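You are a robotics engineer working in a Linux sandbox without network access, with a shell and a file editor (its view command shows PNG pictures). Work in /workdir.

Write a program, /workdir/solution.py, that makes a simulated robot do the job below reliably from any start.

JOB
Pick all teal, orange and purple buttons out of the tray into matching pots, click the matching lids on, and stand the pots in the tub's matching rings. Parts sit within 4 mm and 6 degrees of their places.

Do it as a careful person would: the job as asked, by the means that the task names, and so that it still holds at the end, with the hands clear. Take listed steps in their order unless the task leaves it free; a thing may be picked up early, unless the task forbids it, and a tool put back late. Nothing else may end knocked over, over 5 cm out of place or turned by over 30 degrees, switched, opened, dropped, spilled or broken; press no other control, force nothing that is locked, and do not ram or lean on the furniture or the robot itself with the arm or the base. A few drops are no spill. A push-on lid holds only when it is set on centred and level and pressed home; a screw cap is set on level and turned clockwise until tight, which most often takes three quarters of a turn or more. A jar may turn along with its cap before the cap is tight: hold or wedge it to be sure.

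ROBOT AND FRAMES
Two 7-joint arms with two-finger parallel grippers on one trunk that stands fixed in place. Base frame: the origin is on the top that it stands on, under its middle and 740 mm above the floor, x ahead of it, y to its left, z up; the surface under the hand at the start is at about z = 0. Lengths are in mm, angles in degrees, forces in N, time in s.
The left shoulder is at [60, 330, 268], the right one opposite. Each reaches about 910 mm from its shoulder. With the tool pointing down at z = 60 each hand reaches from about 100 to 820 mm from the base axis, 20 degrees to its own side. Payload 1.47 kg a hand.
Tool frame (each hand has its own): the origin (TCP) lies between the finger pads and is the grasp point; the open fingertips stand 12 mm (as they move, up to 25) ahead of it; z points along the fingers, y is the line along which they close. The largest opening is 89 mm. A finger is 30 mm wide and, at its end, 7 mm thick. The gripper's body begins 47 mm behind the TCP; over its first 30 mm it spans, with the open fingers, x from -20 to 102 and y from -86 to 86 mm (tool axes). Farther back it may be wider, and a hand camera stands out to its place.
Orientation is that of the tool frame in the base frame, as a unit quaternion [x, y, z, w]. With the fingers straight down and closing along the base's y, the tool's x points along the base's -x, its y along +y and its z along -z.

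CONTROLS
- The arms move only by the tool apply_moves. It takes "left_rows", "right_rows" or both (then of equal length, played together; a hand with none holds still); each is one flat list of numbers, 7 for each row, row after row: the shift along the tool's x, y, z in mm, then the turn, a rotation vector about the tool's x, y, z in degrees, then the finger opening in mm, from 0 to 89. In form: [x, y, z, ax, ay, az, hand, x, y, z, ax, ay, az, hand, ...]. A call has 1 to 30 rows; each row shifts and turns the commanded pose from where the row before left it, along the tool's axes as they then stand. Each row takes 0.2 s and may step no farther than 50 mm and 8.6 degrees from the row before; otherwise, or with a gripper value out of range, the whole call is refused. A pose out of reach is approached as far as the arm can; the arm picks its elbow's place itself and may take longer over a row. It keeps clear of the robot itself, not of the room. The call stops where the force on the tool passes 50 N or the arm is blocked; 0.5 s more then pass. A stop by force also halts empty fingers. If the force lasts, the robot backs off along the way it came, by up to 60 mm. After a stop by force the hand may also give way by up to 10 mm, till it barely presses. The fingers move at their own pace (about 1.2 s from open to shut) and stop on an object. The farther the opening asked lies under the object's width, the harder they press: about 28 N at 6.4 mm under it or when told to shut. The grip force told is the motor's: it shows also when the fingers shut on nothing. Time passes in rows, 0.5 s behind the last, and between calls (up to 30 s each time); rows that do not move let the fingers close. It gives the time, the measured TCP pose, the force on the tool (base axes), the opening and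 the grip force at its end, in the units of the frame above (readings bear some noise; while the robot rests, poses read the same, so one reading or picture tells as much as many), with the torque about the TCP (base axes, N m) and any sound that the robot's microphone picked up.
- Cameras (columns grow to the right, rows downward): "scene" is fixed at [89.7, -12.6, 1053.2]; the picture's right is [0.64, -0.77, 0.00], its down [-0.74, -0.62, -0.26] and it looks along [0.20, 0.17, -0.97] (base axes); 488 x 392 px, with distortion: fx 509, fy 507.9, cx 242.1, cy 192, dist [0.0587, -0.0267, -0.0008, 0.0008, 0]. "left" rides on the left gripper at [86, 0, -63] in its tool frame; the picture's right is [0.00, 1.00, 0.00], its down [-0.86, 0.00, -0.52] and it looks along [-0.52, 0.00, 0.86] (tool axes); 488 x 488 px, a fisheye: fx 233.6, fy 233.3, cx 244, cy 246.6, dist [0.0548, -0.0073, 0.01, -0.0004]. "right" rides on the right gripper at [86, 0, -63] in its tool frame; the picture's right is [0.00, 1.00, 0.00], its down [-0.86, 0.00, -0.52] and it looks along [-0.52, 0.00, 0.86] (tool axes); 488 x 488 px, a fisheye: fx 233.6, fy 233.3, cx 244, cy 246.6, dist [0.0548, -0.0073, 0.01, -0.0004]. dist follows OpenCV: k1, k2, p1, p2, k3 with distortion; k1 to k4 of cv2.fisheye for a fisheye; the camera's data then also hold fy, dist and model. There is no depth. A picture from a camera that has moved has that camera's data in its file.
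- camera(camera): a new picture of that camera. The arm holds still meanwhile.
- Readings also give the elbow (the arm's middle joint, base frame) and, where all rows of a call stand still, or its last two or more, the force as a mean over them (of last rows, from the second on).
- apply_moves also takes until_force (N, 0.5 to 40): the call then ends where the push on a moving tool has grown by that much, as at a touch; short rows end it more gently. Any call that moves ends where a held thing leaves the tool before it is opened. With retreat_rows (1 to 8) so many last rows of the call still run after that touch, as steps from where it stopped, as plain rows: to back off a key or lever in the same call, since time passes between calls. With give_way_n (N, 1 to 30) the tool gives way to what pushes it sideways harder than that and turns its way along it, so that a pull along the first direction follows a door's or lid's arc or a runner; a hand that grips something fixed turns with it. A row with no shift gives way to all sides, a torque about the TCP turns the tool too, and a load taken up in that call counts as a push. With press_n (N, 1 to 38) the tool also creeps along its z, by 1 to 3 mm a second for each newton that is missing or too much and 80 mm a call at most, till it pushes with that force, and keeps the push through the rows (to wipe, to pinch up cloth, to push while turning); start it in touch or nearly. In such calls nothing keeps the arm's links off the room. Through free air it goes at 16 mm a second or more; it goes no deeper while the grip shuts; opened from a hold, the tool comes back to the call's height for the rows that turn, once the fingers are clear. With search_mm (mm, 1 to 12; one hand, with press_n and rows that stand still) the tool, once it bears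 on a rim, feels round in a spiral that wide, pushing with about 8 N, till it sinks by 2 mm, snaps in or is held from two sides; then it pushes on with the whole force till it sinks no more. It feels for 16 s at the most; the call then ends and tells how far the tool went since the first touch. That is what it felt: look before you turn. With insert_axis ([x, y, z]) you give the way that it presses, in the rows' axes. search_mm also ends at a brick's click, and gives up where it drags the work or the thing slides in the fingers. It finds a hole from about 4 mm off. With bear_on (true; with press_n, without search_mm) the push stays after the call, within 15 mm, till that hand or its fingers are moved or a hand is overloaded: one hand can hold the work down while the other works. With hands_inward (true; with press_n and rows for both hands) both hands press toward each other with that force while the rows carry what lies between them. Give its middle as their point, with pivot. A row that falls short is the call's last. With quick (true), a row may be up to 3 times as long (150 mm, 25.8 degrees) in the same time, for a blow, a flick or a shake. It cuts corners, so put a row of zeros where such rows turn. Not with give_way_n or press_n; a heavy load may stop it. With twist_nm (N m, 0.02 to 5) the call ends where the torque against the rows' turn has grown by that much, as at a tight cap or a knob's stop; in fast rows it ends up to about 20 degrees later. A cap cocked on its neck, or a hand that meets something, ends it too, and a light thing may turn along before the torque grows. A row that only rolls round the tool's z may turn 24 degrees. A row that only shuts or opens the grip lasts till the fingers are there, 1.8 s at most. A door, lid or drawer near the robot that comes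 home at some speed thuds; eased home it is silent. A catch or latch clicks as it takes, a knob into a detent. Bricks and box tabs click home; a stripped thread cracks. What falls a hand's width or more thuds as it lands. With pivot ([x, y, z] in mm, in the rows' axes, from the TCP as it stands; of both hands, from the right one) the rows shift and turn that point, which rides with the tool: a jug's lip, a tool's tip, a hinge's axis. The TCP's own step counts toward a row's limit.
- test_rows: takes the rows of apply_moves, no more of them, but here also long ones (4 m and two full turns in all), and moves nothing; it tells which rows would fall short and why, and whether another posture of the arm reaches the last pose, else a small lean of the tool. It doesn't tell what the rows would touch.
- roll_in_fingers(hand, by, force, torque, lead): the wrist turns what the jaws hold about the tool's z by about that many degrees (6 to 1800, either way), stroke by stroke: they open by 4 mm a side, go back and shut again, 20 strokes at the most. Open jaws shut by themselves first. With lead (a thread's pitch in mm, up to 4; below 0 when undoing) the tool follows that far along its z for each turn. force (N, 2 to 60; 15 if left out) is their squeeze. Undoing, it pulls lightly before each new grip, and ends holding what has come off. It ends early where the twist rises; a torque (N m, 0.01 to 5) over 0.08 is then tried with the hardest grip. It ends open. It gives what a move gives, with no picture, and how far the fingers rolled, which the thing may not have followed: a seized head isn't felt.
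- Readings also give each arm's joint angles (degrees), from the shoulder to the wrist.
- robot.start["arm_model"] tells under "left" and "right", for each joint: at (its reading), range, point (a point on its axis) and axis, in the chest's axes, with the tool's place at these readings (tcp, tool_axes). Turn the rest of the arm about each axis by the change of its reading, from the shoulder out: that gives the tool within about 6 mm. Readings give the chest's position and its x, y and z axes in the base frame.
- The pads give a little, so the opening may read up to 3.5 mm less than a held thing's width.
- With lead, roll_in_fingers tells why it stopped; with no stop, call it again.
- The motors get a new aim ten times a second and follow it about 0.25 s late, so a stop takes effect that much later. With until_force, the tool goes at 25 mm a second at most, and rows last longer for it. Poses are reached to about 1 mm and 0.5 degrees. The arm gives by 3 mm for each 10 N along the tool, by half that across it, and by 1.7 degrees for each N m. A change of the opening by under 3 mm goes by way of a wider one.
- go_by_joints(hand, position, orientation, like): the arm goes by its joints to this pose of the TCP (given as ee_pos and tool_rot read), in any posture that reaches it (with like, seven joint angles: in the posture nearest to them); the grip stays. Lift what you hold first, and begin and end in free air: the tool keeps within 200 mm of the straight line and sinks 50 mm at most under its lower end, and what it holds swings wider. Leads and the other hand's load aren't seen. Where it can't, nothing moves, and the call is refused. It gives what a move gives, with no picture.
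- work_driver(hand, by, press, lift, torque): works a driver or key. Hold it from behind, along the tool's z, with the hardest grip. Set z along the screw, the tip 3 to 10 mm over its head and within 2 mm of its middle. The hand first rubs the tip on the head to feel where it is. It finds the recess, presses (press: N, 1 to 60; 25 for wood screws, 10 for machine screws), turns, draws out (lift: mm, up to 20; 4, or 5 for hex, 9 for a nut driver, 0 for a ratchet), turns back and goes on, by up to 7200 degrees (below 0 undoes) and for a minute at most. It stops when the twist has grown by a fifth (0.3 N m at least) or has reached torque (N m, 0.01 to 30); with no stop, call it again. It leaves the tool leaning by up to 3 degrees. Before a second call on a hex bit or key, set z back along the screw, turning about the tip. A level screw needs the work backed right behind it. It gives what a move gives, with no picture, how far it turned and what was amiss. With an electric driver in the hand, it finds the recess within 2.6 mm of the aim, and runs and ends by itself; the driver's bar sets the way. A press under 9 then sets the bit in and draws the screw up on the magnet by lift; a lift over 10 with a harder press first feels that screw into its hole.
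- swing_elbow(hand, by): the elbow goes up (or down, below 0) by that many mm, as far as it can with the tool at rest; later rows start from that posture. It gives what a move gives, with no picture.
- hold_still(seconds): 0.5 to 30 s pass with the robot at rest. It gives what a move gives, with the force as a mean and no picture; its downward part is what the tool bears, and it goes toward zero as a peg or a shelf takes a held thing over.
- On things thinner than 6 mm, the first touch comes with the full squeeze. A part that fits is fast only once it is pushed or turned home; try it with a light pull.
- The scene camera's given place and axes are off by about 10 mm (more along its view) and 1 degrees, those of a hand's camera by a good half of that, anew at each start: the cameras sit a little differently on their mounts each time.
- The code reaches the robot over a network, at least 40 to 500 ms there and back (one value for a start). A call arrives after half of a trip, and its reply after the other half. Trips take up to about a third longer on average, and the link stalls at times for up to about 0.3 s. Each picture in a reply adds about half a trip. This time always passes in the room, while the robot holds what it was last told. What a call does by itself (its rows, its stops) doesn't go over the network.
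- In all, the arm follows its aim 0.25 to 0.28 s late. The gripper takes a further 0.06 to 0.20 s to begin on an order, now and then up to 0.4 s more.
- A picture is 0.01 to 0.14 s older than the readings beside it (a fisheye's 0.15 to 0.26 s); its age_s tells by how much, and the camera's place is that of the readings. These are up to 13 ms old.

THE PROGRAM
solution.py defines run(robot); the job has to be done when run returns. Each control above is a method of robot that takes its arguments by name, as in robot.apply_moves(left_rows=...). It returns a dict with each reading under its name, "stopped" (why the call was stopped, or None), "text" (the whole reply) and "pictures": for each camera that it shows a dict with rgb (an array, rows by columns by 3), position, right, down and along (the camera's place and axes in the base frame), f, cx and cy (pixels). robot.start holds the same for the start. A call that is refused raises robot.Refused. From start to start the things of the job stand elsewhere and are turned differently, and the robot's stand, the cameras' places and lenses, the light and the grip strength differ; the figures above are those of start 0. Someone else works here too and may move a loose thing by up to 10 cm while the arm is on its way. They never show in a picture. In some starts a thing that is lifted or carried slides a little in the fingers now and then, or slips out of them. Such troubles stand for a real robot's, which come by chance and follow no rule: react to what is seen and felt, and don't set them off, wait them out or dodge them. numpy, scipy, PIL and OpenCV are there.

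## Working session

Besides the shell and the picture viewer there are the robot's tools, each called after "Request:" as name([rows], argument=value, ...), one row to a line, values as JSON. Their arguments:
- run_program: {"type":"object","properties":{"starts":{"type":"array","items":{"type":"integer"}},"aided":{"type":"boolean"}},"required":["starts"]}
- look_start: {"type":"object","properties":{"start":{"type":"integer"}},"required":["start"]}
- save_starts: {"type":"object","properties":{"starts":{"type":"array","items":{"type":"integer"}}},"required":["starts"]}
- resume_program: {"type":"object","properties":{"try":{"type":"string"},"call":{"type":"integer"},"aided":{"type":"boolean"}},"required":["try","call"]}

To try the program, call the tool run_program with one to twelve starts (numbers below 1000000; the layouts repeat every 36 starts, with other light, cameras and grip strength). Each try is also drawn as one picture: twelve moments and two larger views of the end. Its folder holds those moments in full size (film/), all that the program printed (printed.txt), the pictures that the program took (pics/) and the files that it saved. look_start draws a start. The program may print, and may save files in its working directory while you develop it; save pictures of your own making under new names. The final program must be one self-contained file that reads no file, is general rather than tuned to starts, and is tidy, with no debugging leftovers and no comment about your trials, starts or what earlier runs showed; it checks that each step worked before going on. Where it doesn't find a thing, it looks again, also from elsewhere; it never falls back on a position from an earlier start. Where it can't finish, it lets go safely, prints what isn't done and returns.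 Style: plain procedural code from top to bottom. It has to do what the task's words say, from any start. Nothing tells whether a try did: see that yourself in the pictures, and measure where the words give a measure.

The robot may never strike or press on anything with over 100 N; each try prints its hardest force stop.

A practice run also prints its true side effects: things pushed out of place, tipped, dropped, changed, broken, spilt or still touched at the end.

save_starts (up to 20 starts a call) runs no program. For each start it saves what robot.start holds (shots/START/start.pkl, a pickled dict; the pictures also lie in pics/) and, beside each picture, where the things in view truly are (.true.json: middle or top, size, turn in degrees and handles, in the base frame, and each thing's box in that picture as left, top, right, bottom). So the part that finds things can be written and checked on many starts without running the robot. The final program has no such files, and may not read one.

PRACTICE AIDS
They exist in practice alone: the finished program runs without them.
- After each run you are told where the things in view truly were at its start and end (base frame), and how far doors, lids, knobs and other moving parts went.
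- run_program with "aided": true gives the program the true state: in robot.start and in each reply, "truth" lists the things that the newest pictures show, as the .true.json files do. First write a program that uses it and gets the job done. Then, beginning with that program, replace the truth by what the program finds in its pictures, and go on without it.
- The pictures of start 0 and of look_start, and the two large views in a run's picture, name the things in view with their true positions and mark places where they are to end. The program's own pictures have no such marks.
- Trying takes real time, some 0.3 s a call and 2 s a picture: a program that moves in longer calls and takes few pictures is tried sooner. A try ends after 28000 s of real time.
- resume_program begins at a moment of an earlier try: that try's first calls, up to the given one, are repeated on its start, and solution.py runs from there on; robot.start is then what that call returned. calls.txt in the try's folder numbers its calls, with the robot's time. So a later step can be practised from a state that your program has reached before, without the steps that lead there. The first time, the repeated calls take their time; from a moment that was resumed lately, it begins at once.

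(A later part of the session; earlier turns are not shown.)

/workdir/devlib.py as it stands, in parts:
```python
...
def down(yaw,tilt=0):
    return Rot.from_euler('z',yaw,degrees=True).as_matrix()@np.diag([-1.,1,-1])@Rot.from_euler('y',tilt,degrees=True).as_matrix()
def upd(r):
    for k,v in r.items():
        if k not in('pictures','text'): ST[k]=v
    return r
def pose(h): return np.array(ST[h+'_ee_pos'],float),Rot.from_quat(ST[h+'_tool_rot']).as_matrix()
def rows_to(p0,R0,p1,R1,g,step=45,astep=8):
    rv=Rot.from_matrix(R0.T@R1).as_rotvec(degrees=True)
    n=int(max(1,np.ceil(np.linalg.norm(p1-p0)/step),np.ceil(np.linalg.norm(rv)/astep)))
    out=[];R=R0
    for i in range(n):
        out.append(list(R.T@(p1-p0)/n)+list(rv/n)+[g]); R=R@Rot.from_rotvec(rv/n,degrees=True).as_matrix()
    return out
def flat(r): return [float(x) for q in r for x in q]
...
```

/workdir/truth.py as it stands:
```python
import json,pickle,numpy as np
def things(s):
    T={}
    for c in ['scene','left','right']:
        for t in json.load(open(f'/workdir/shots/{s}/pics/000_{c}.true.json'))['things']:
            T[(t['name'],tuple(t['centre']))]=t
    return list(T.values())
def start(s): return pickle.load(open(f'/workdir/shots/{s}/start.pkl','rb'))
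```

```bash
cd /workdir; ls runs/004_start0 runs/004_start0/pics; cut -c1-520 runs/004_start0/printed.txt; head -5 runs/004_start0/calls.txt | cut -c1-300
cat > mont.py <<'E'
import sys,cv2,numpy as np
# mont.py out cols scale files...
out,cols,sc=sys.argv[1],int(sys.argv[2]),float(sys.argv[3])
ims=[]
for f in sys.argv[4:]:
    im=cv2.imread(f); im=cv2.resize(im,(int(488*sc),int(488*sc*im.shape[0]/im.shape[1])),interpolation=cv2.INTER_CUBIC if sc>1 else cv2.INTER_AREA)
    c=np.zeros((int(488*sc),int(488*sc),3),np.uint8); c[:im.shape[0]]=im[:c.shape[0]]
    cv2.putText(c,f.split('/')[-1][:-4],(3,15),0,0.5,(0,255,255),1); ims.append(c)
while len(ims)%cols: ims.append(ims[0]*0)
cv2.imwrite(out,np.vstack([np.hstack(ims[i:i+cols]) for i in range(0,len(ims),cols)]))
E
python3 mont.py tmp/a.png 3 1.3 $(ls runs/004_start0/pics/*.png | grep -v 000_)
```

```text
runs/004_start0:
calls.txt
film
film.png
pics
printed.txt
solution.py

runs/004_start0/pics:
000_left.json
000_left.png
000_right.json
000_right.png
000_scene.json
000_scene.png
002_left.json
002_left.png
004_left.json
004_left.png
007_left.json
007_left.png
009_left.json
009_left.png
011_left.json
011_left.png
014_left.json
014_left.png
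016_left.json
016_left.png
020_right.json
020_right.png
022_right.json
022_right.png
/workdir/runs/004_start0 ['.link', 'solution.py', 'printed.txt', 'pics'] 2
[{'name': 'order tub', 'centre': [453.0, 138.0, 12.0], 'size': [244.0, 98.0, 24.0], 'yaw': -94.0, 'tilt': 0, 'foot_top_z': [0.0, 24.0]}, {'name': 'teal button pot', 'centre': [362.0, 322.0, 21.0], 'size': [54.0, 54.0, 42.0], 'yaw': 1.0, 'tilt': 0, 'foot_top_z': [0.0, 42.0]}, {'name': 'teal coat button', 'centre': [527.0, 433.0, 7.0], 'size': [19.0, 19.0, 14.0], 'yaw': 89.0, 'tilt': 0, 'foot_top_z': [0.0, 15.0]}, {'name': 'teal coat button', 'centre': [284.0, -91.0, 7.0], 'size': [19.0, 19.0, 14.0], 'yaw': 112.0, 't
mv left [380 300 200] err [-0.6  0.  -1.8] [-0.23  0.    0.  ] w 88.8 0.1 F [-0.1, 0.0, 0.3] None [] 1.9
time_s: 1.9
left_ee_pos: [379.4, 300.0, 198.2]
left_tool_rot: [0.0, 1.0, 0.002, 0.0]
left_force: [-0.1, 0.0, 0.3]
left_torque: [0.01, 0.01, -0.01]
left_gripper_width: 88.8
left_gripper_force: 0.1
left_joint angles: [-30.0, -32.9, 32.4, 147.5, 19.0, 62.5, 169.0]
left_elbow: [-32.4, 248.3, 538.7]
right_ee_pos: [524.4, -49.1, 341.4]
right_tool_rot: [0.0, 1.0, 0.0, 0.0]
right_force: [0.2, 0.1, 0.3]
right_torque: [0.01, 0.02, 0.01]
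right_gripper_width: 88.8
right_gripper_force: 0.0
right_joint angles: [3.6, 15.5, 33.5, 81.5, -8.5, 85.5, -143.3]
right_elbow: [174.5, -292.4, 539.0]
left joints allow a turn about the tool's z of: [360.0, -50.0]
chest position: [0.1, 0.0, 268.1]
chest axes: [[1.0, 0.0, 0.0], [0.0, 1.0, 0.0], [0.0, 0.0, 1.0]]
['stopped', 'text', 'time_s', 'left_ee_pos', 'left_tool_rot', 'left_force', 'left_torque', 'left_gripper_width', 'left_gripper_force', 'left_joint angles', 'left_elbow', 'right_ee_pos', 'right_tool_rot', 'right_force', 'right_torque', 'right_gripper_width', 'right_gripper_force', 'right_joint angles', 'right_elbow', "left joints allow a turn about the tool's z of", 'chest position', 'chest axes', 'truth', 'pictures']
taken
['stopped', 'text', 'taken', 'truth', 'pictures']
[{'name': 'order tub', 'centre': [453.0, 138.0, 12.0], 'size': [244.0, 98.0, 24.0], 'yaw': -94.0, 'tilt': 0, 'foot_top_z': [0.0, 24.0]}, {'name': 'teal button pot', 'centre': [362.0, 322.0, 21.0], 'size': [54.0, 54.0, 42.0], 'yaw': 1.0, 'tilt': 0, 'foot_top_z': [0.0, 42.0]}, {'name': 'teal coat button', 'centre': [527.0, 433.0, 7.0], 'size': [19.0, 19.0, 14.0], 'yaw': 89.0, 'tilt': 0, 'foot_top_z': [0.0, 15.0]}, {'name': 'teal coat button', 'centre': [284.0, -91.0, 7.0], 'size': [19.0, 19.0, 14.0], 'yaw': 112.0, 't
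mv left [362 322  90] err [ 0.8 -0.7 -0.3] [ 0.11  0.11 -0.11] w 88.8 0.0 F [0.2, 0.0, 0.5] None [] 3.5
mv left [292 277  60] err [2.9 1.4 2.4] [ 0.34 -0.23 -0.11] w 39.8 0.0 F [0.2, -0.4, 0.0] None [] 5.4
mv left [292 277  60] err [-0.9 -1.1  0. ] [-0.11  0.11  0.  ] w 0.0 22.0 F [0.0, 0.8, 0.0] None [] 7.2
mv left [450 200 100] err [-1.4 -4.5 -1.3] [-0.23 -0.11  0.23] w 89.0 0.0 F [-0.2, 0.0, -0.2] None [] 9.5
mv left [250 345 100] err [104.3 -77.9  -1. ] [-0.05 15.64  0.25] w 89.0 0.0 F [0.3, 0.9, 0.2] None [] 11.1
mv left [250 345 100] err [2.7 3.5 1.6] [ 0.39  0.07 -0.15] w 89.0 0.0 F [0.8, 1.1, 0.2] None [] 13.2
mv left [300 345 250] err [-2.8 -4.5  0.7] [-0.11  0.23  0.23] w 89.0 0.1 F [0.7, -0.1, 0.3] None [] 15.1
mv right [ 405 -165  250] err [-0.6 -4.1  0. ] [-0.11 -0.11  0.  ] w 88.8 0.0 F [-0.8, 0.1, 0.7] None [] 16.8
mv right [ 405 -165   60] err [0.3 4.  4.1] [ 0.    0.11 -0.11] w 88.8 0.0 F [0.0, -0.5, 0.5] None [] 18.9
mv right [ 405 -165  200] err [-0.4 -0.7  0.2] [ 0.   -0.11 -0.11] w 88.8 0.2 F [-0.3, -0.2, 0.2] None [] 20.7
left [150. 320.  10.] 0 {'stopped': None, 'text': "left hand would fall short: row 1, 2 (row 1: the arm would meet the robot's body; short by 108.0 mm and 0.0 degrees; no clear posture reaches the last pose from here)", 'left hand would fall short': "row 1, 2 (row 1: the arm would meet the robot's body; short by 108.0 mm and 0.0 degrees; no clear posture reaches the last pose from here)", 'pictures': {}}
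left [150. 320.  10.] 180 {'stopped': None, 'text': "left hand would fall short: row 2, 3 (row 2: the arm would meet the robot's body; short by 29.0 mm and 30.0 degrees; no clear posture reaches the last pose from here; it does with the tool turned by [0.0, 30.0, 0.0] degrees about the base axes)", 'left hand would fall short': "row 2, 3 (row 2: the arm would meet the robot's body; short by 29.0 mm and 30.0 degrees; no clear posture reaches the last pose from here; it does with the tool turned by [0.0, 30.0, 0.0] d
left [200. 320.  10.] 90 {'stopped': None, 'text': "left hand would fall short: row 1, 2 (row 1: the arm would meet the robot's body; short by 89.0 mm and 60.0 degrees; no clear posture reaches the last pose from here; it does with the tool turned by [-21.0, 21.0, 0.0] degrees about the base axes)", 'left hand would fall short': "row 1, 2 (row 1: the arm would meet the robot's body; short by 89.0 mm and 60.0 degrees; no clear posture reaches the last pose from here; it does with the tool turned by [-21.0, 21.0, 0.0
left [ 50. 215.  10.] -90 {'stopped': None, 'text': "left hand would fall short: row 1, 2 (row 1: the arm would meet the robot's body; short by 187.0 mm and 57.0 degrees; no clear posture reaches the last pose from here)", 'left hand would fall short': "row 1, 2 (row 1: the arm would meet the robot's body; short by 187.0 mm and 57.0 degrees; no clear posture reaches the last pose from here)", 'pictures': {}}
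right [150. 320.  10.] 180 {'stopped': None, 'text': 'right hand would fall short: row 2, 3 (row 2: joint 1, 7 at its end (1 is at the shoulder); short by 229.0 mm and 75.0 degrees; no clear posture reaches the last pose from here; it does with the tool turned by [21.0, 21.0, 0.0] degrees about the base axes)', 'right hand would fall short': 'row 2, 3 (row 2: joint 1, 7 at its end (1 is at the shoulder); short by 229.0 mm and 75.0 degrees; no clear posture reaches the last pose from here; it does with the tool turn
left [ 405. -165.   10.] 0 {'stopped': None, 'text': "left hand would fall short: row 1, 2 (row 1: the arm would meet the robot's body; short by 234.0 mm and 0.0 degrees; no clear posture reaches the last pose from here; it does with the tool turned by [-30.0, 0.0, 0.0] degrees about the base axes)", 'left hand would fall short': "row 1, 2 (row 1: the arm would meet the robot's body; short by 234.0 mm and 0.0 degrees; no clear posture reaches the last pose from here; it does with the tool turned by [-30.0, 0.0, 0.0
left [100.  60.  10.] 0 {'stopped': None, 'text': "left hand would fall short: row 1, 2 (row 1: the arm would meet the robot's body; short by 230.0 mm and 0.0 degrees; another posture of the arm reaches the last pose)", 'left hand would fall short': "row 1, 2 (row 1: the arm would meet the robot's body; short by 230.0 mm and 0.0 degrees; another posture of the arm reaches the last pose)", 'pictures': {}}
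left [100.  60.  10.] 180 {'stopped': None, 'text': 'every row is in reach', 'every row is in reach': '', 'pictures': {}}
right [100.  60.  10.] 90 {'stopped': None, 'text': 'right hand would fall short: row 2 (row 2: joint 1 at its end (1 is at the shoulder); short by 75.0 mm and 0.0 degrees; another posture of the arm reaches the last pose)', 'right hand would fall short': 'row 2 (row 2: joint 1 at its end (1 is at the shoulder); short by 75.0 mm and 0.0 degrees; another posture of the arm reaches the last pose)', 'pictures': {}}
right [568. 514.  50.] 45 {'stopped': None, 'text': 'right hand would fall short: row 1, 2 (row 1: the arm is stretched; short by 308.0 mm and 19.0 degrees; no clear posture reaches the last pose from here)', 'right hand would fall short': 'row 1, 2 (row 1: the arm is stretched; short by 308.0 mm and 19.0 degrees; no clear posture reaches the last pose from here)', 'pictures': {}}
1 1.9 s apply_moves
2 2.1 s camera
3 3.5 s apply_moves
4 3.7 s camera
5 5.4 s apply_moves
```

View /workdir/tmp/a.png

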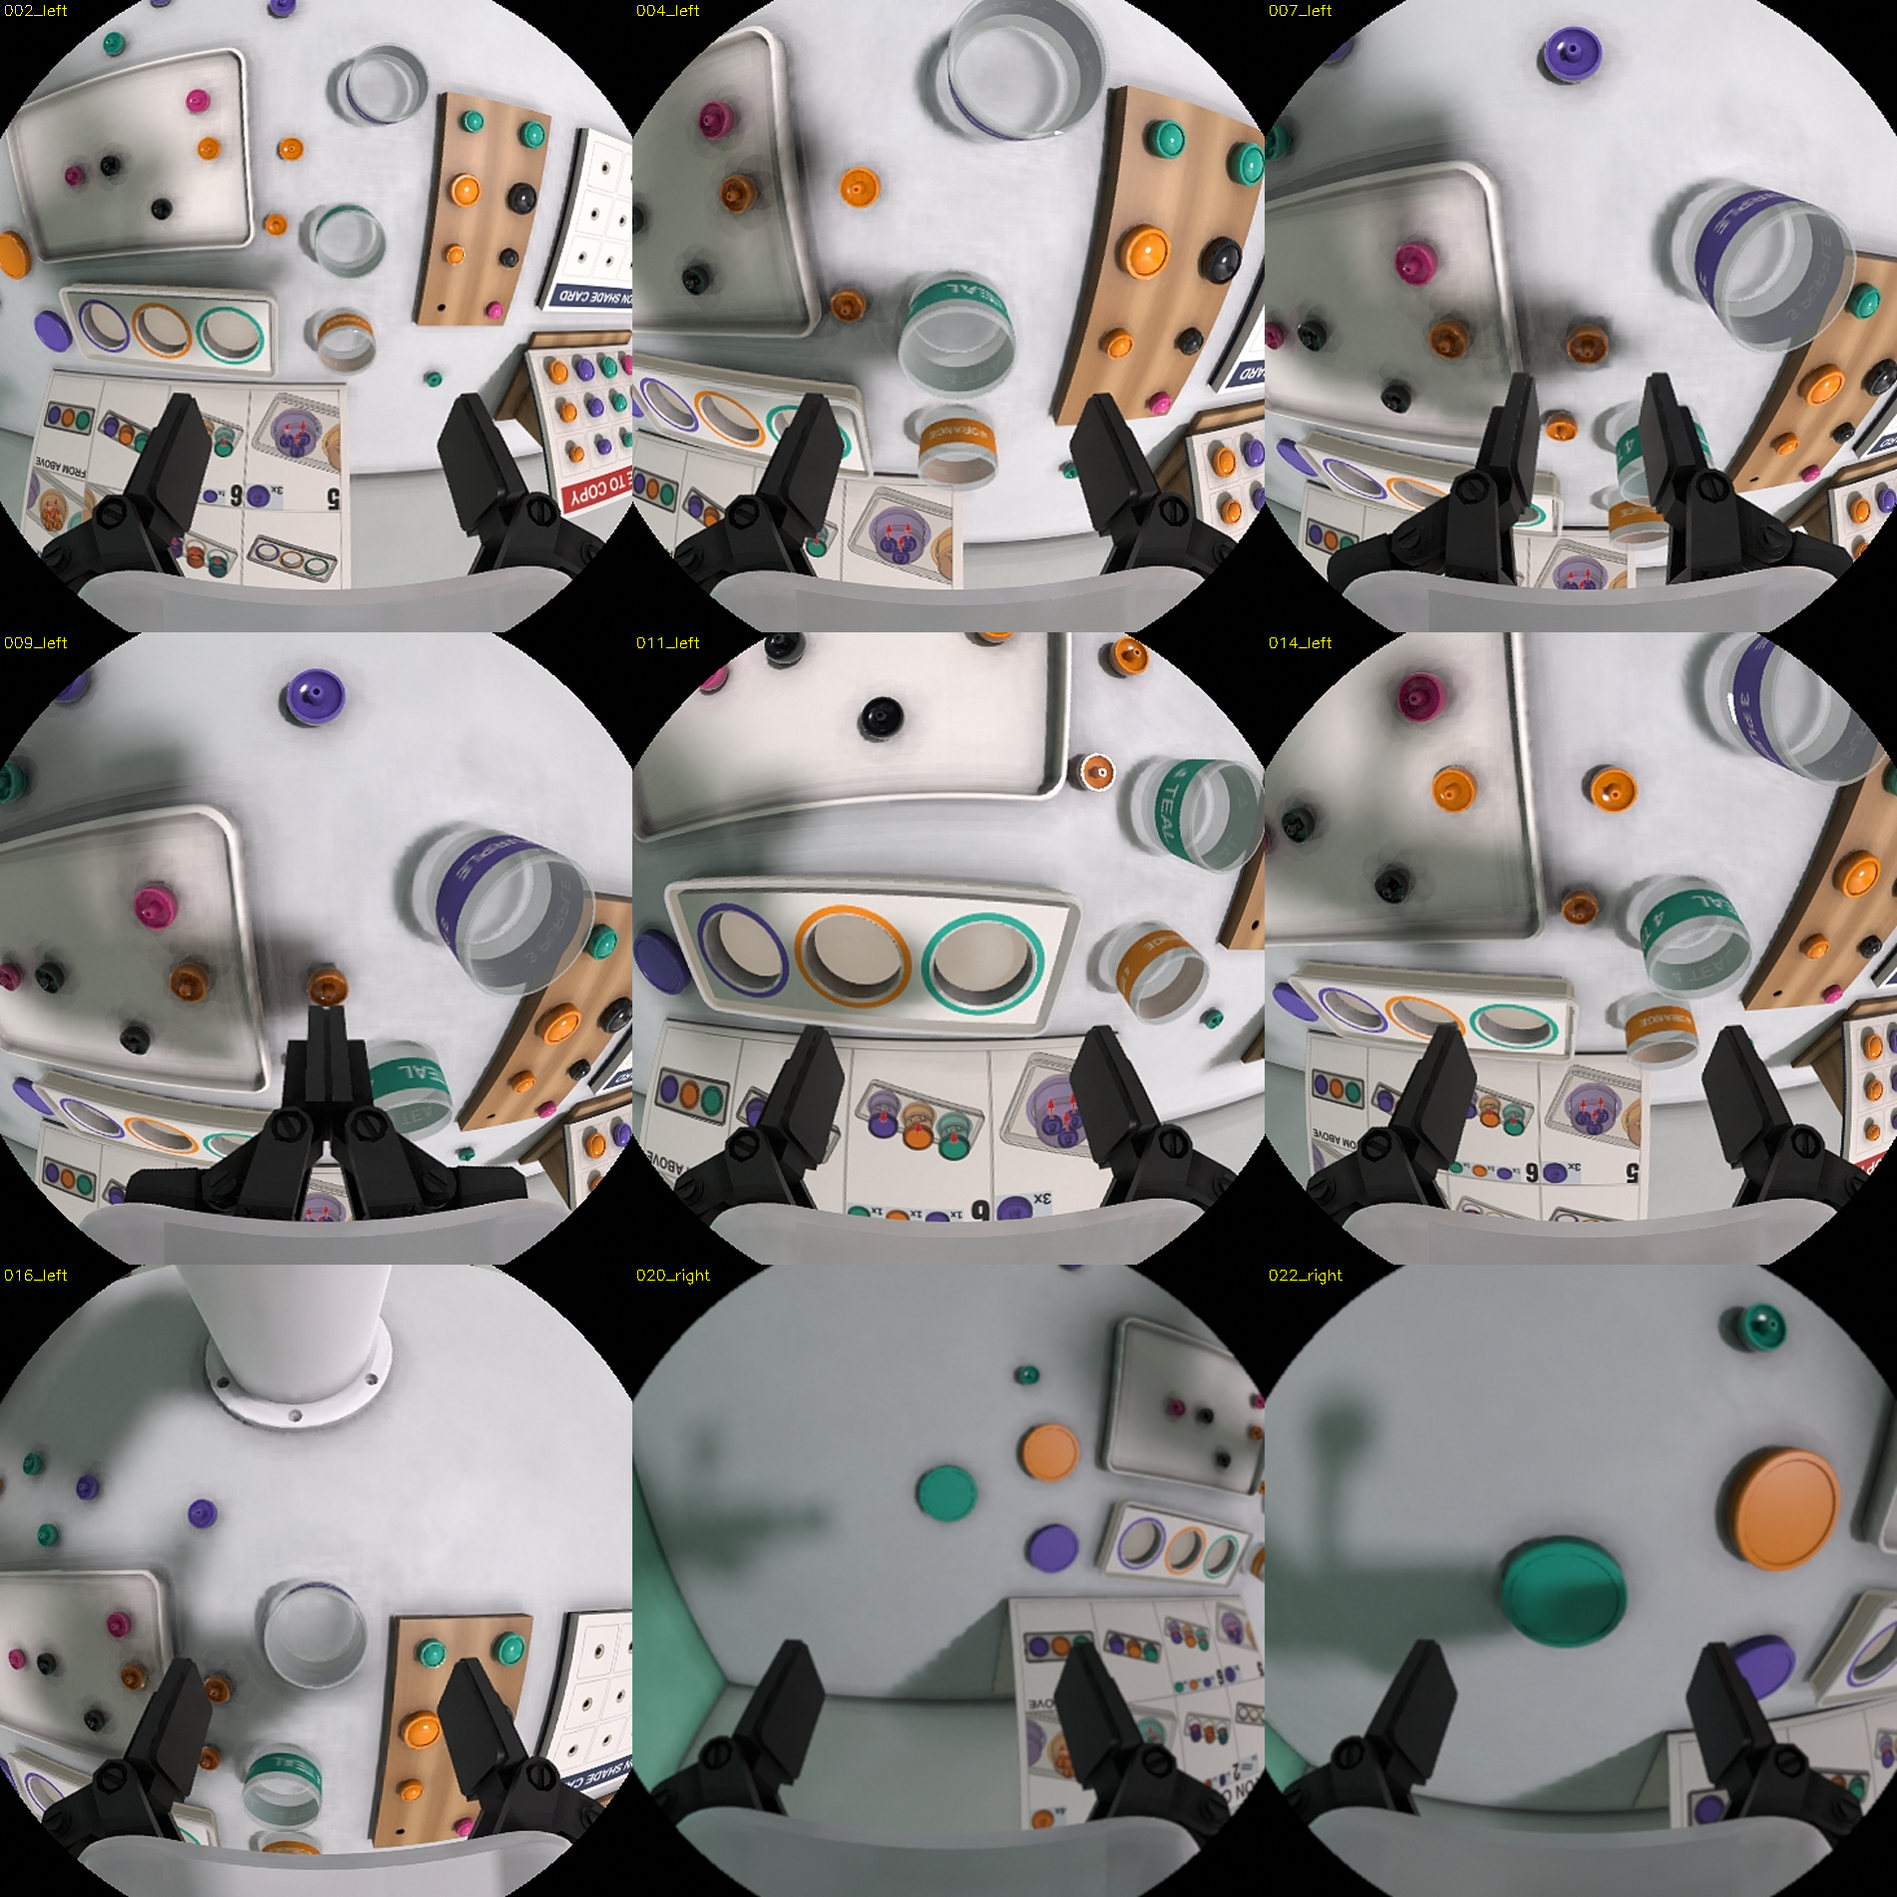

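```bash
cd /workdir; cat > cam.py <<'E'
import numpy as np, cv2, json
def loadpic(base):
    p=json.load(open(base+'.json'))
    for k in('position','right','down','along','dist'): p[k]=np.array(p[k],float)
    p['rgb']=cv2.imread(base+'.png')[:,:,::-1].copy(); return p
def proj(p,X):
    X=np.asarray(X,float); d=X-p['position']; x,y,z=d@p['right'],d@p['down'],d@p['along']; k=p['dist']
    if p['model']=='fisheye':
        r=np.hypot(x,y)+1e-9; t=np.arctan2(r,z); t2=t*t; s=t*(1+t2*(k[0]+t2*(k[1]+t2*(k[2]+t2*k[3]))))/r
        u,v=x*s,y*s
    else:
        z=np.maximum(z,1); x,y=x/z,y/z; r2=np.minimum(x*x+y*y,1.0); s=1+r2*(k[0]+r2*(k[1]+r2*k[4]))
        u=x*s+2*k[2]*x*y+k[3]*(r2+2*x*x); v=y*s+k[2]*(r2+2*y*y)+2*k[3]*x*y
    return np.stack([p['cx']+p['f']*u,p['cy']+p['fy']*v],-1)
def ray(p,uv):
    uv=np.asarray(uv,float).reshape(-1,1,2); K=np.array([[p['f'],0,p['cx']],[0,p['fy'],p['cy']],[0,0,1]])
    n=(cv2.fisheye.undistortPoints(uv,K,p['dist']) if p['model']=='fisheye' else cv2.undistortPoints(uv,K,p['dist']))[:,0]
    d=n[:,:1]*p['right']+n[:,1:]*p['down']+p['along']; return d/np.linalg.norm(d,axis=1,keepdims=True)
def onz(p,uv,z):
    d=ray(p,uv); return p['position']+d*((z-p['position'][2])/d[:,2:])
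def topdown(p,x0,x1,y0,y1,z,res):
    X,Y=np.meshgrid(np.arange(x1,x0,-res),np.arange(y1,y0,-res),indexing='ij')
    uv=proj(p,np.stack([X,Y,X*0+z],-1)).astype(np.float32)
    return cv2.remap(p['rgb'],uv[...,0],uv[...,1],cv2.INTER_LINEAR)
def tri(ps,uvs):
    A=np.zeros((3,3));b=np.zeros(3)
    for p,uv in zip(ps,uvs):
        d=ray(p,uv)[0]; M=np.eye(3)-np.outer(d,d); A+=M; b+=M@p['position']
    return np.linalg.solve(A,b)
E
python3 - <<'E'
from cam import *
rows=[]
for s in [0,2,18,24]:
    r=[]
    for c in ['left','right']:
        p=loadpic(f'shots/{s}/pics/000_{c}'); im=topdown(p,-100,1000,-1100,1100,0,2.5)[:,:,::-1].copy()
        for x in range(0,1000,200): cv2.line(im,(0,int((1000-x)/2.5)),(2000,int((1000-x)/2.5)),(0,0,255),1); cv2.putText(im,str(x),(0,int((1000-x)/2.5)),0,.4,(0,255,255))
        for y in range(-1000,1100,200): cv2.line(im,(int((1100-y)/2.5),0),(int((1100-y)/2.5),2000),(0,0,255),1); cv2.putText(im,str(y),(int((1100-y)/2.5),435),0,.4,(0,255,255))
        r.append(im)
    rows.append(np.hstack(r))
cv2.imwrite('tmp/a.png',np.vstack(rows))
E
```

```text
(no output)
```

View /workdir/tmp/a.png

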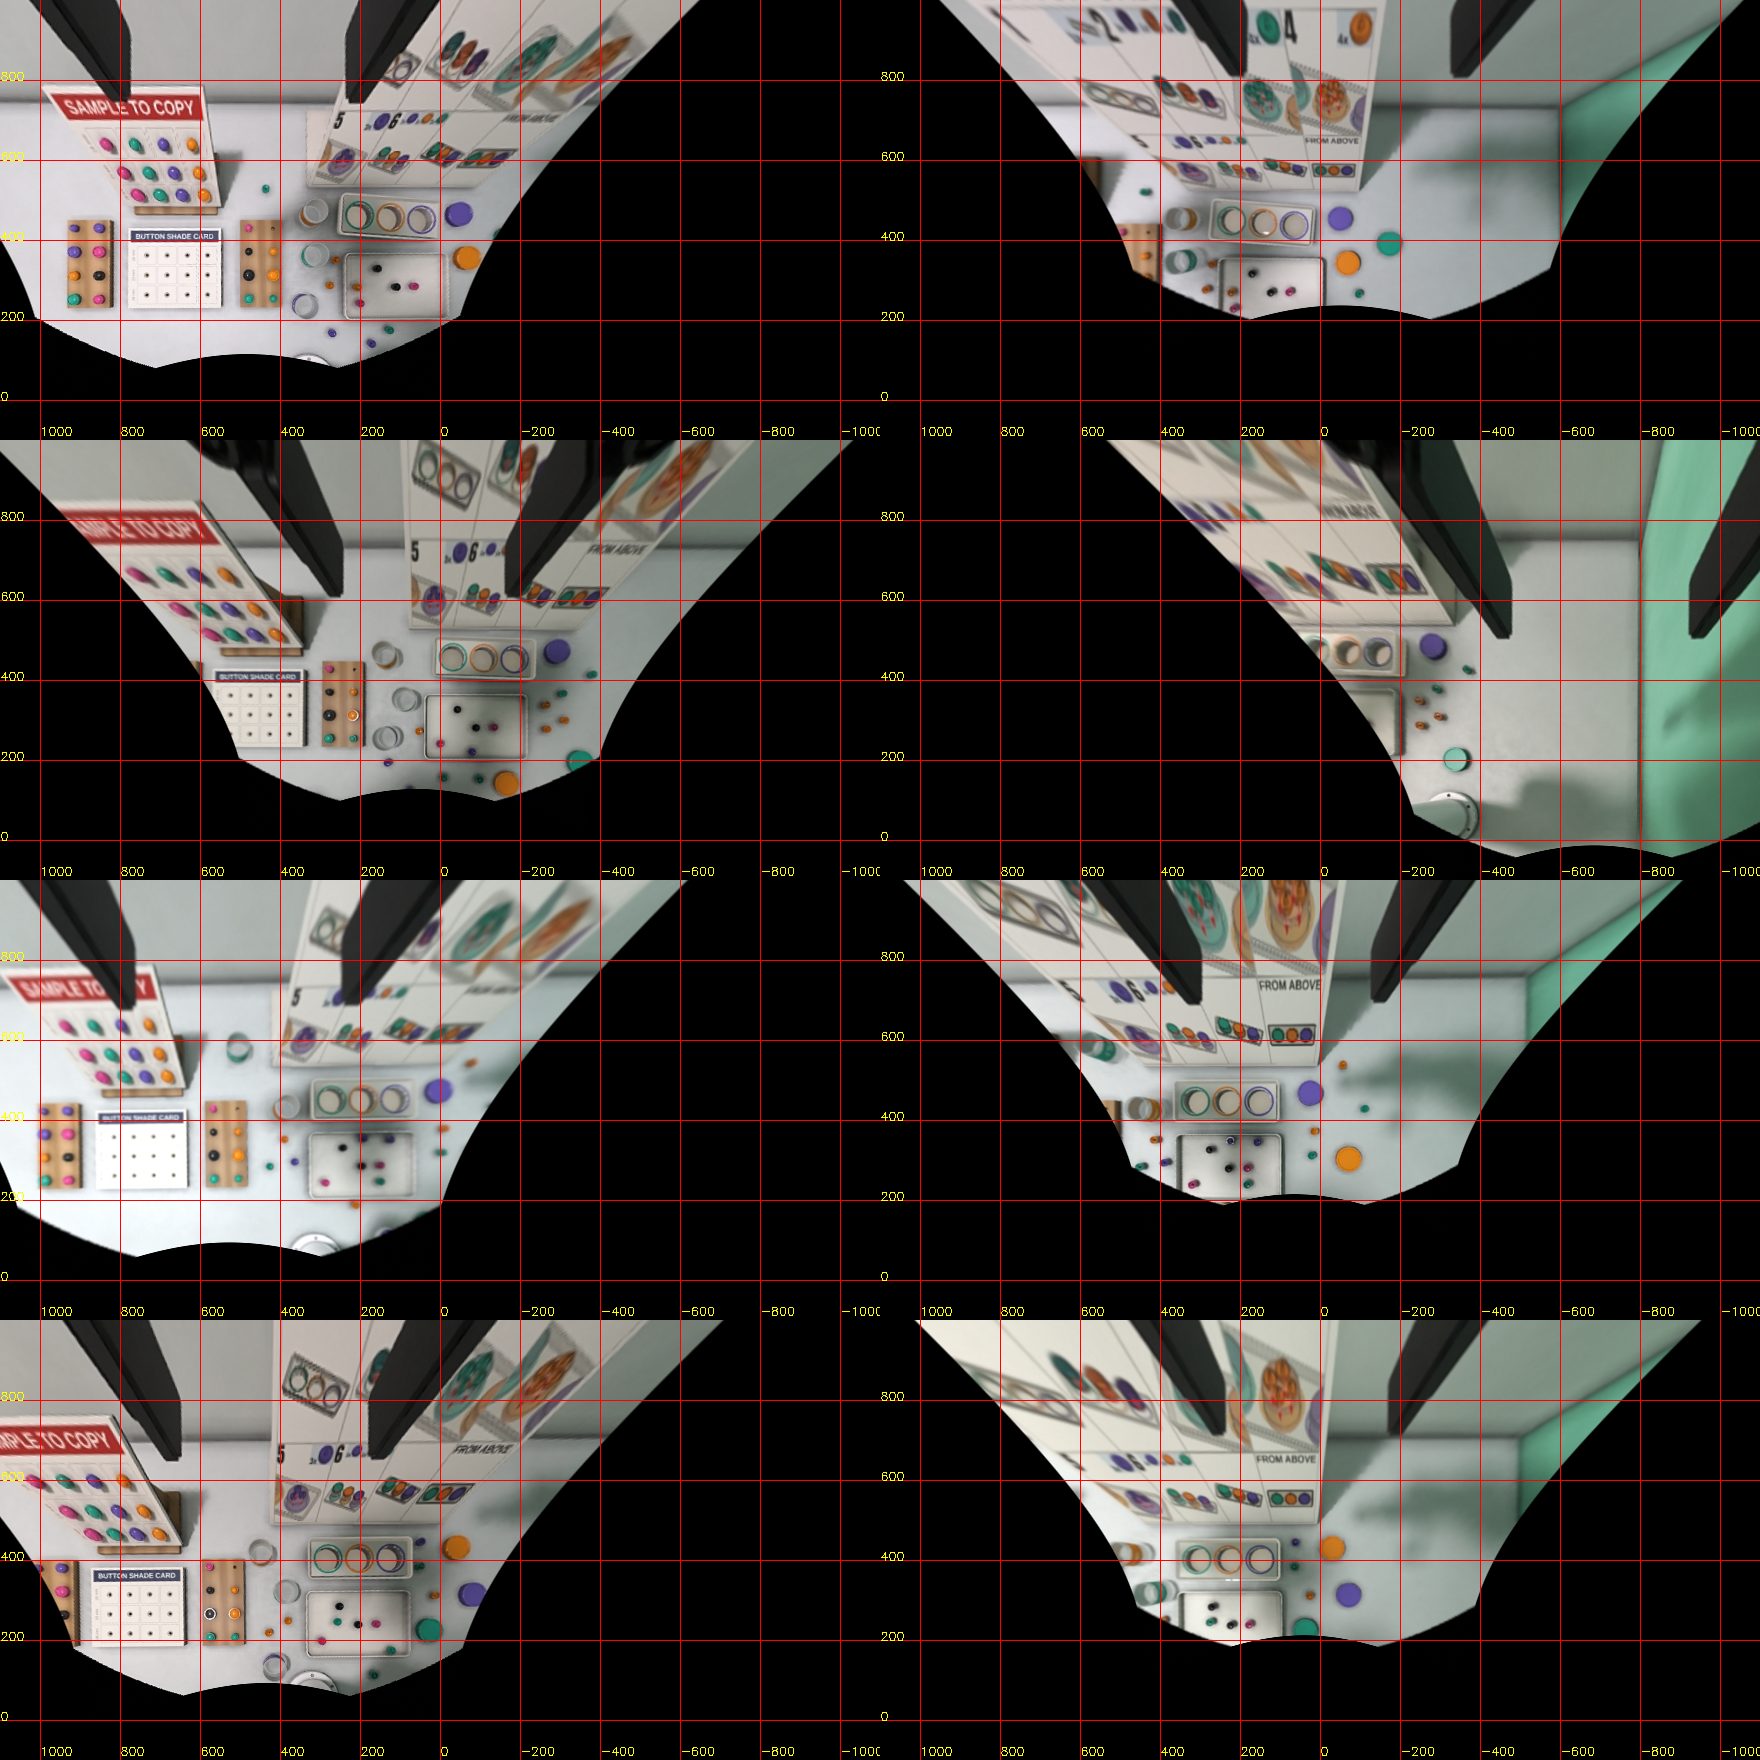

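```bash
cd /workdir; python3 - <<'E'
from cam import *
from truth import *
ims=[]
for s in range(36):
    T=things(s); tub=[t for t in T if 'tub' in t['name']][0]['centre']
    p=loadpic(f'shots/{s}/pics/000_scene'); x1=760; y1=tub[1]+480; res=2.5
    im=topdown(p,150,x1,tub[1]-330,y1,0,res)[:,:,::-1].copy()
    for t in T:
        cv2.circle(im,(int((y1-t['centre'][1])/res),int((x1-t['centre'][0])/res)),int(t['size'][1]/2/res)+1,(0,0,255),1)
    cv2.putText(im,str(s),(5,20),0,0.7,(0,0,255),2); ims.append(im)
cv2.imwrite('tmp/a.png',np.vstack([np.hstack(ims[i*6:i*6+6]) for i in range(6)]))
E
```

```text
(no output)
```

View /workdir/tmp/a.png

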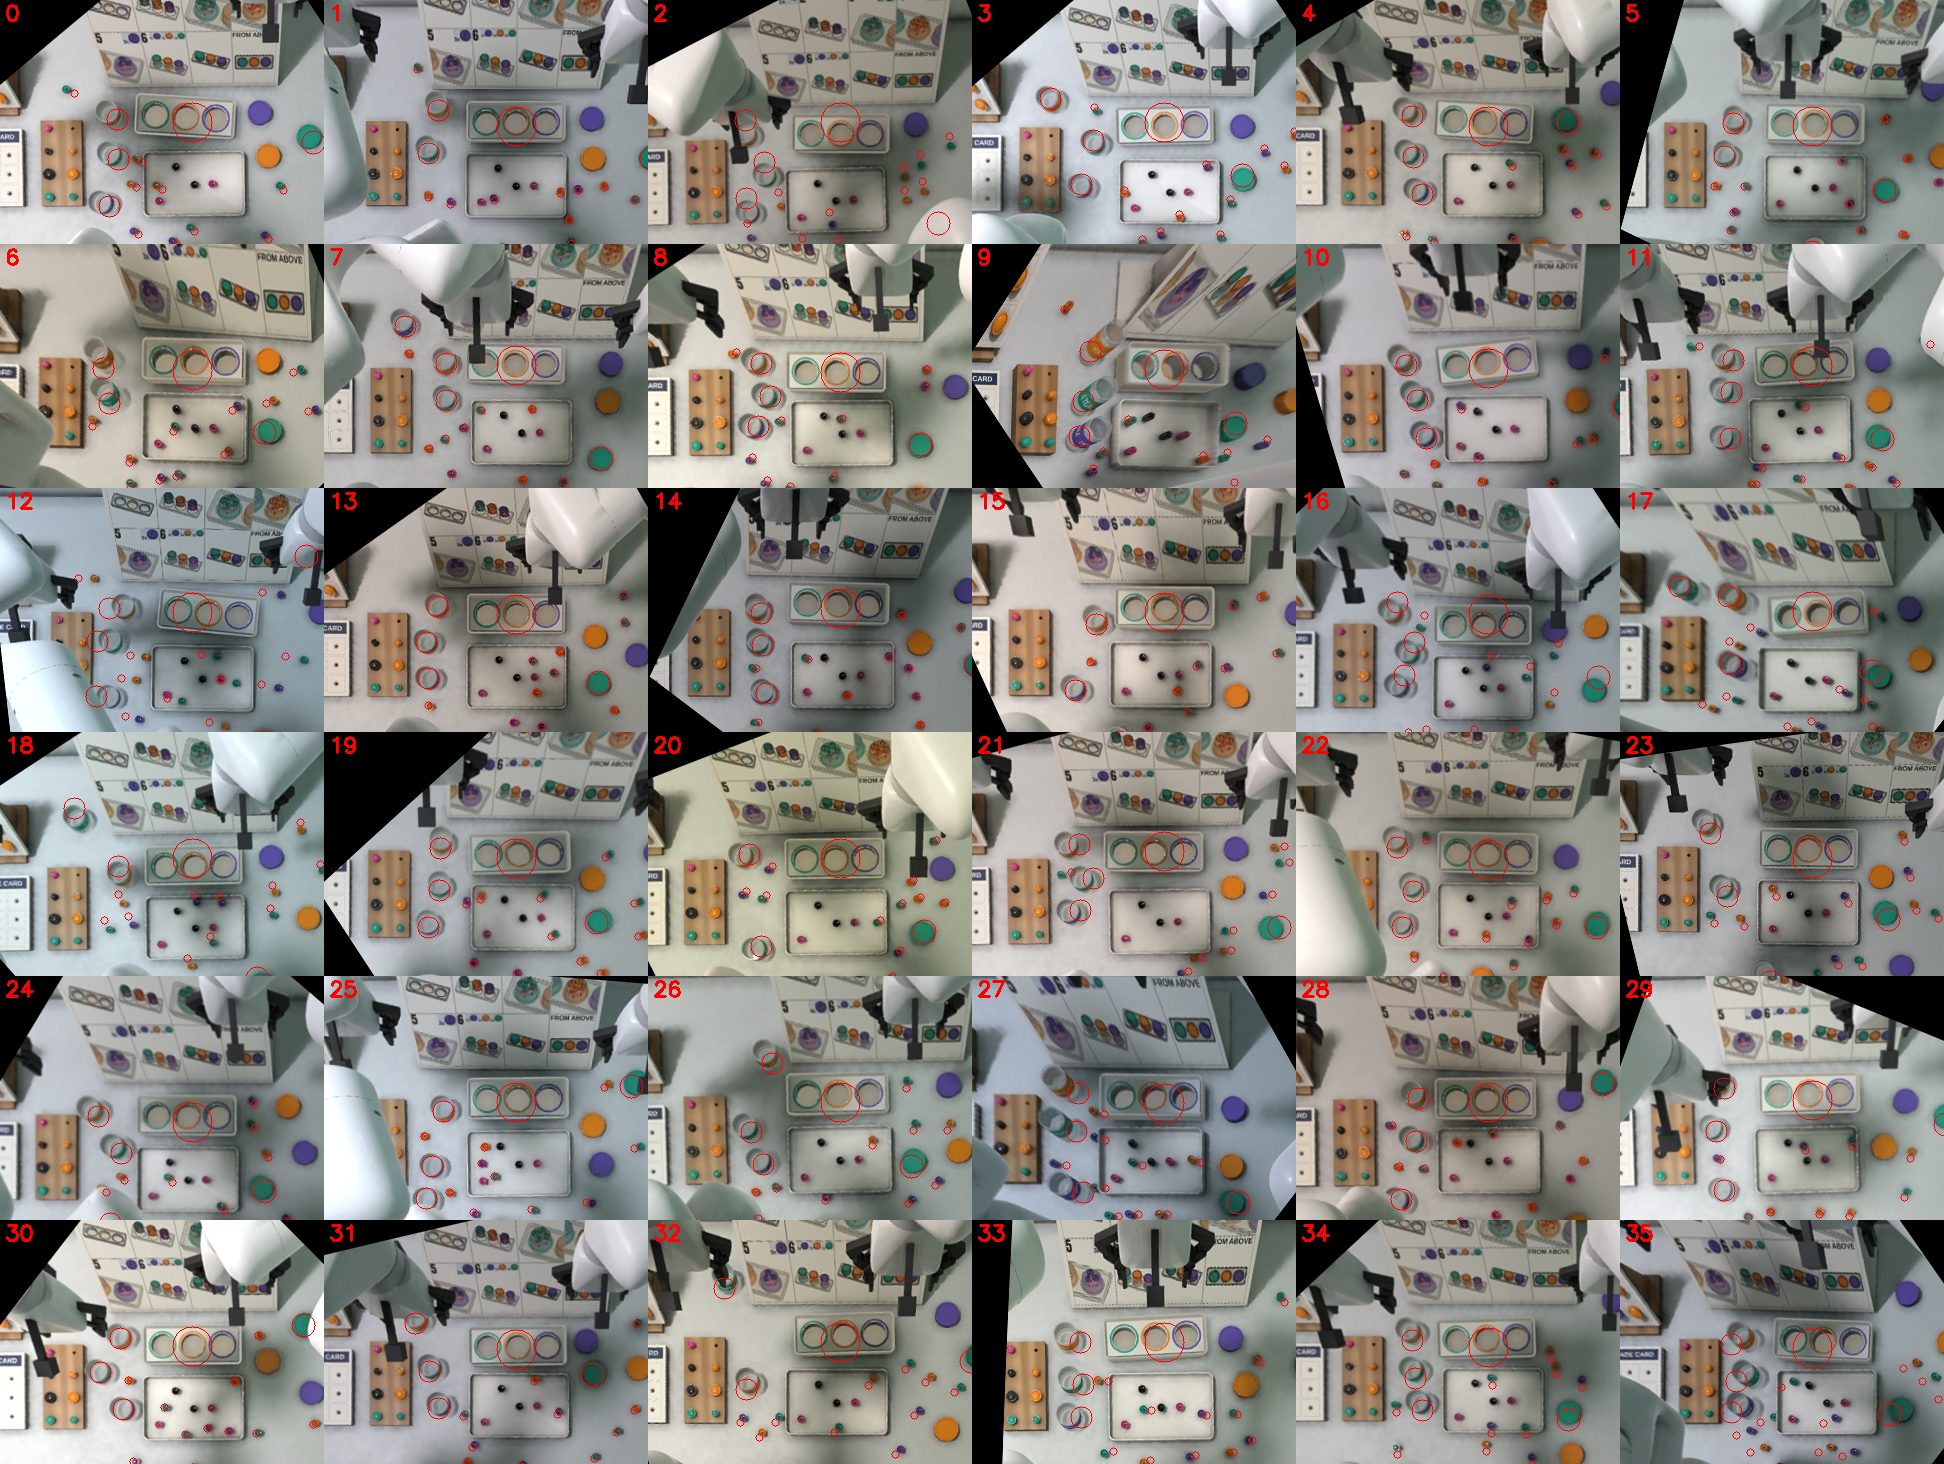

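```bash
cd /workdir; cat >> devlib.py <<'E'
CMD={}
def mc(robot,h,p,R,g,step=45,still=0,**k):
    p0,R0=CMD.get(h,pose(h)); p=np.array(p,float); rows=rows_to(p0,R0,p,R,g,step)+[[0]*6+[g]]*still
    for i in range(0,len(rows),30):
        r=upd(robot.apply_moves(**{h+'_rows':flat(rows[i:i+30])},**k))
    CMD[h]=(p,R)
    rep(h,r,'mc')
    if r['stopped']: CMD[h]=pose(h)
    return r
def rep(h,r,tag):
    upd(r); p,R=CMD[h]; p1,R1=pose(h)
    print(tag,h,np.round(p,1),'err',np.round(p1-p,1),np.round(Rot.from_matrix(R.T@R1).as_rotvec(degrees=True),2),'w',r[h+'_gripper_width'],r[h+'_gripper_force'],'F',r[h+'_force'],r['stopped'],r['time_s'],r[h+'_joint angles'],r[h+'_elbow'])
    ex=[l for l in r['text'].split('\n') if not l.startswith(('left_','right_','chest','time_s')) and 'joints allow' not in l]
    if ex: print('    ',ex)
E
cat devlib.py > solution.py; cat >> solution.py <<'E'
def run(robot):
    upd(robot.start)
    def hs(h): rep(h,robot.hold_still(seconds=1),'  hold')
    mc(robot,'left',[250,560,300],down(150),89); hs('left')
    mc(robot,'right',[400,-330,250],down(90),89); hs('right'); hs('right')
    mc(robot,'right',[300,-280,250],down(180),89); hs('right')
    mc(robot,'right',[300,-280,50],down(180),89); hs('right')
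    mc(robot,'right',[302,-280,50],down(180),89); hs('right')
    mc(robot,'right',[302,-281,50],down(180),89); hs('right')
    for g in (89,60,32,19,0):
        mc(robot,'right',[300,-280,40],down(180),g,still=4); hs('right')
        mc(robot,'right',[300,-280,5],down(180),g,step=2,until_force=3); hs('right')
    mc(robot,'right',[300,-280,150],down(180),89); hs('right')
    mc(robot,'right',[230,-60,150],down(180),89); hs('right'); robot.camera(camera='right')
    mc(robot,'right',[230,-60,200],down(160,-25),89); hs('right'); robot.camera(camera='right')
    mc(robot,'right',[300,-60,200],down(90,-35),89); hs('right')
    mc(robot,'left',[400,330,300],down(60),89)
    for y in (0,-90):
      for g in (89,59,30):
        mc(robot,'left',[300,120,190],down(y),g,still=4); robot.camera(camera='right')
    mc(robot,'left',[330,200,300],down(-90),89)
    mc(robot,'left',[330,450,300],down(-120),89)
    mc(robot,'right',[300,-60,200],down(180),89)
    for z in (15,100,200,300):
      for y in (0,-60):
        p0,R0=CMD['right']; a=np.array([200,y,z]); b=np.array([0,y,z])
        rows=rows_to(p0,R0,a,R0,40,1000)+rows_to(a,R0,b,R0,40,10)
        print(z,y,robot.test_rows(right_rows=flat(rows))['text'])
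E
```

```text
(no output)
```

Request:
run_program(starts=[0])

```text
start 0: the program ran to its end; ended at 111 s after 67 calls; force stops 0; side effects: none; picture: runs/005_start0/film.png
truly, at the start (base frame, mm): order tub middle [453.0, 138.0, 12.0], turned -94.0 degrees; teal button pot middle [362.0, 322.0, 21.0], turned 1.0 degrees; teal coat button middle [527.0, 433.0, 7.0], turned 89.0 degrees; teal coat button middle [284.0, -91.0, 7.0], turned 112.0 degrees; teal coat button middle [182.0, 132.0, 7.0], turned -171.0 degrees; teal coat button middle [121.0, 108.0, 7.0], turned 119.0 degrees; orange button pot middle [461.0, 324.0, 21.0], turned -89.0 degrees; orange coat button middle [287.0, 213.0, 11.0], turned 65.0 degrees; orange coat button middle [292.0, 277.0, 7.0], turned 124.0 degrees; orange coat button middle [353.0, 263.0, 7.0], turned -101.0 degrees; orange coat button middle [131.0, 48.0, 7.0], turned -24.0 degrees; purple button pot middle [245.0, 345.0, 21.0], turned -68.0 degrees; purple coat button middle [150.0, 176.0, 7.0], turned 168.0 degrees; purple coat button middle [175.0, 272.0, 7.0], turned -152.0 degrees; purple coat button middle [161.0, -53.0, 7.0], turned 8.0 degrees; teal snap lid middle [405.0, -165.0, 5.0], turned 141.0 degrees
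truly, at the end (base frame, mm): order tub middle [453.0, 138.0, 12.0], turned -94.0 degrees; teal button pot middle [362.0, 322.0, 21.0], turned 1.0 degrees; teal coat button middle [527.0, 433.0, 7.0], turned 89.0 degrees; teal coat button middle [284.0, -91.0, 7.0], turned 112.0 degrees; teal coat button middle [182.0, 132.0, 7.0], turned -171.0 degrees; teal coat button middle [121.0, 108.0, 7.0], turned 119.0 degrees; orange button pot middle [461.0, 324.0, 21.0], turned -89.0 degrees; orange coat button middle [287.0, 213.0, 11.0], turned 65.0 degrees; orange coat button middle [292.0, 277.0, 7.0], turned 124.0 degrees; orange coat button middle [353.0, 263.0, 7.0], turned -101.0 degrees; orange coat button middle [131.0, 48.0, 7.0], turned -24.0 degrees; purple button pot middle [245.0, 345.0, 21.0], turned -68.0 degrees; purple coat button middle [150.0, 176.0, 7.0], turned 168.0 degrees; purple coat button middle [175.0, 272.0, 7.0], turned -152.0 degrees; purple coat button middle [161.0, -53.0, 7.0], turned 8.0 degrees; teal snap lid middle [405.0, -165.0, 5.0], turned 141.0 degrees
1 -195.3  225.8] [  2.9    0.79 103.79] w 88.9 0.0 F [0.4, -0.4, 0.1] None 109.2 [-26.0, 84.5, 158.2, 93.3, -73.4, 155.3, -175.5] [326.4, -440.6, 343.6]
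     ["right hand out of reach, approached as far as the arm can: row 12 (row 12: the arm would meet the robot's body; short by 0.0 mm and 6.0 degrees)", 'hardest press of base, trunk or arm so far: 95 N', 'stops so far: 4']
15 0 right hand would fall short: row 1, 2, 3, 4, 5, 6, 7, 8, 9, 10, 11, 12, 13, 14, 15, 16, 17, 18, 19, 20, 21 (row 1: the arm would meet the robot's body; short by 197.0 mm and 0.0 degrees; another posture of the arm reaches the last pose)
15 -60 right hand would fall short: row 1, 2, 15, 16, 17, 18, 19, 20, 21 (row 1: joint 7 at its end (1 is at the shoulder); short by 10.0 mm and 0.0 degrees; another posture of the arm reaches the last pose)
100 0 right hand would fall short: row 1, 2, 3, 4, 5, 6, 7, 8, 9, 10, 11, 12, 13, 14, 15, 16, 17, 18, 19, 20, 21 (row 1: the arm would meet the robot's body; short by 144.0 mm and 0.0 degrees; another posture of the arm reaches the last pose)
100 -60 right hand would fall short: row 12, 13, 14, 15, 16, 17, 18, 19, 20, 21 (row 12: joint 7 at its end (1 is at the shoulder); short by 12.0 mm and 0.0 degrees; another posture of the arm reaches the last pose)
200 0 right hand would fall short: row 1, 2, 3, 4, 5, 6, 7, 8, 9, 10, 11, 12, 13, 14, 15, 16, 17, 18, 19, 20, 21 (row 1: the arm would meet the robot's body; short by 113.0 mm and 0.0 degrees; no clear posture reaches the last pose from here; it does with the tool turned by [8.0, -13.0, 0.0] degrees about the base axes)
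200 -60 right hand would fall short: row 3, 4, 5, 6, 7, 8, 9, 10, 11, 12, 13, 14, 15, 16, 17, 18, 19, 20, 21 (row 3: joint 7 at its end (1 is at the shoulder); short by 10.0 mm and 0.0 degrees; another posture of the arm reaches the last pose)
300 0 right hand would fall short: row 1, 2, 3, 4, 5, 6, 7, 8, 9, 10, 11, 12, 13, 14, 15, 16, 17, 18, 19, 20, 21 (row 1: the arm would meet the robot's body; short by 151.0 mm and 0.0 degrees; no clear posture reaches the last pose from here; it does with the tool turned by [15.0, -26.0, 0.0] degrees about the base axes)
300 -60 right hand would fall short: row 1, 2, 3, 4, 5, 6, 7, 8, 9, 10, 11, 12, 13, 14, 15, 16, 17, 18, 19, 20, 21 (row 1: the arm would meet the robot's body; short by 127.0 mm and 0.0 degrees; no clear posture reaches the last pose from here; it does with the tool turned by [29.0, -7.0, 1.0] degrees about the base axes)
```

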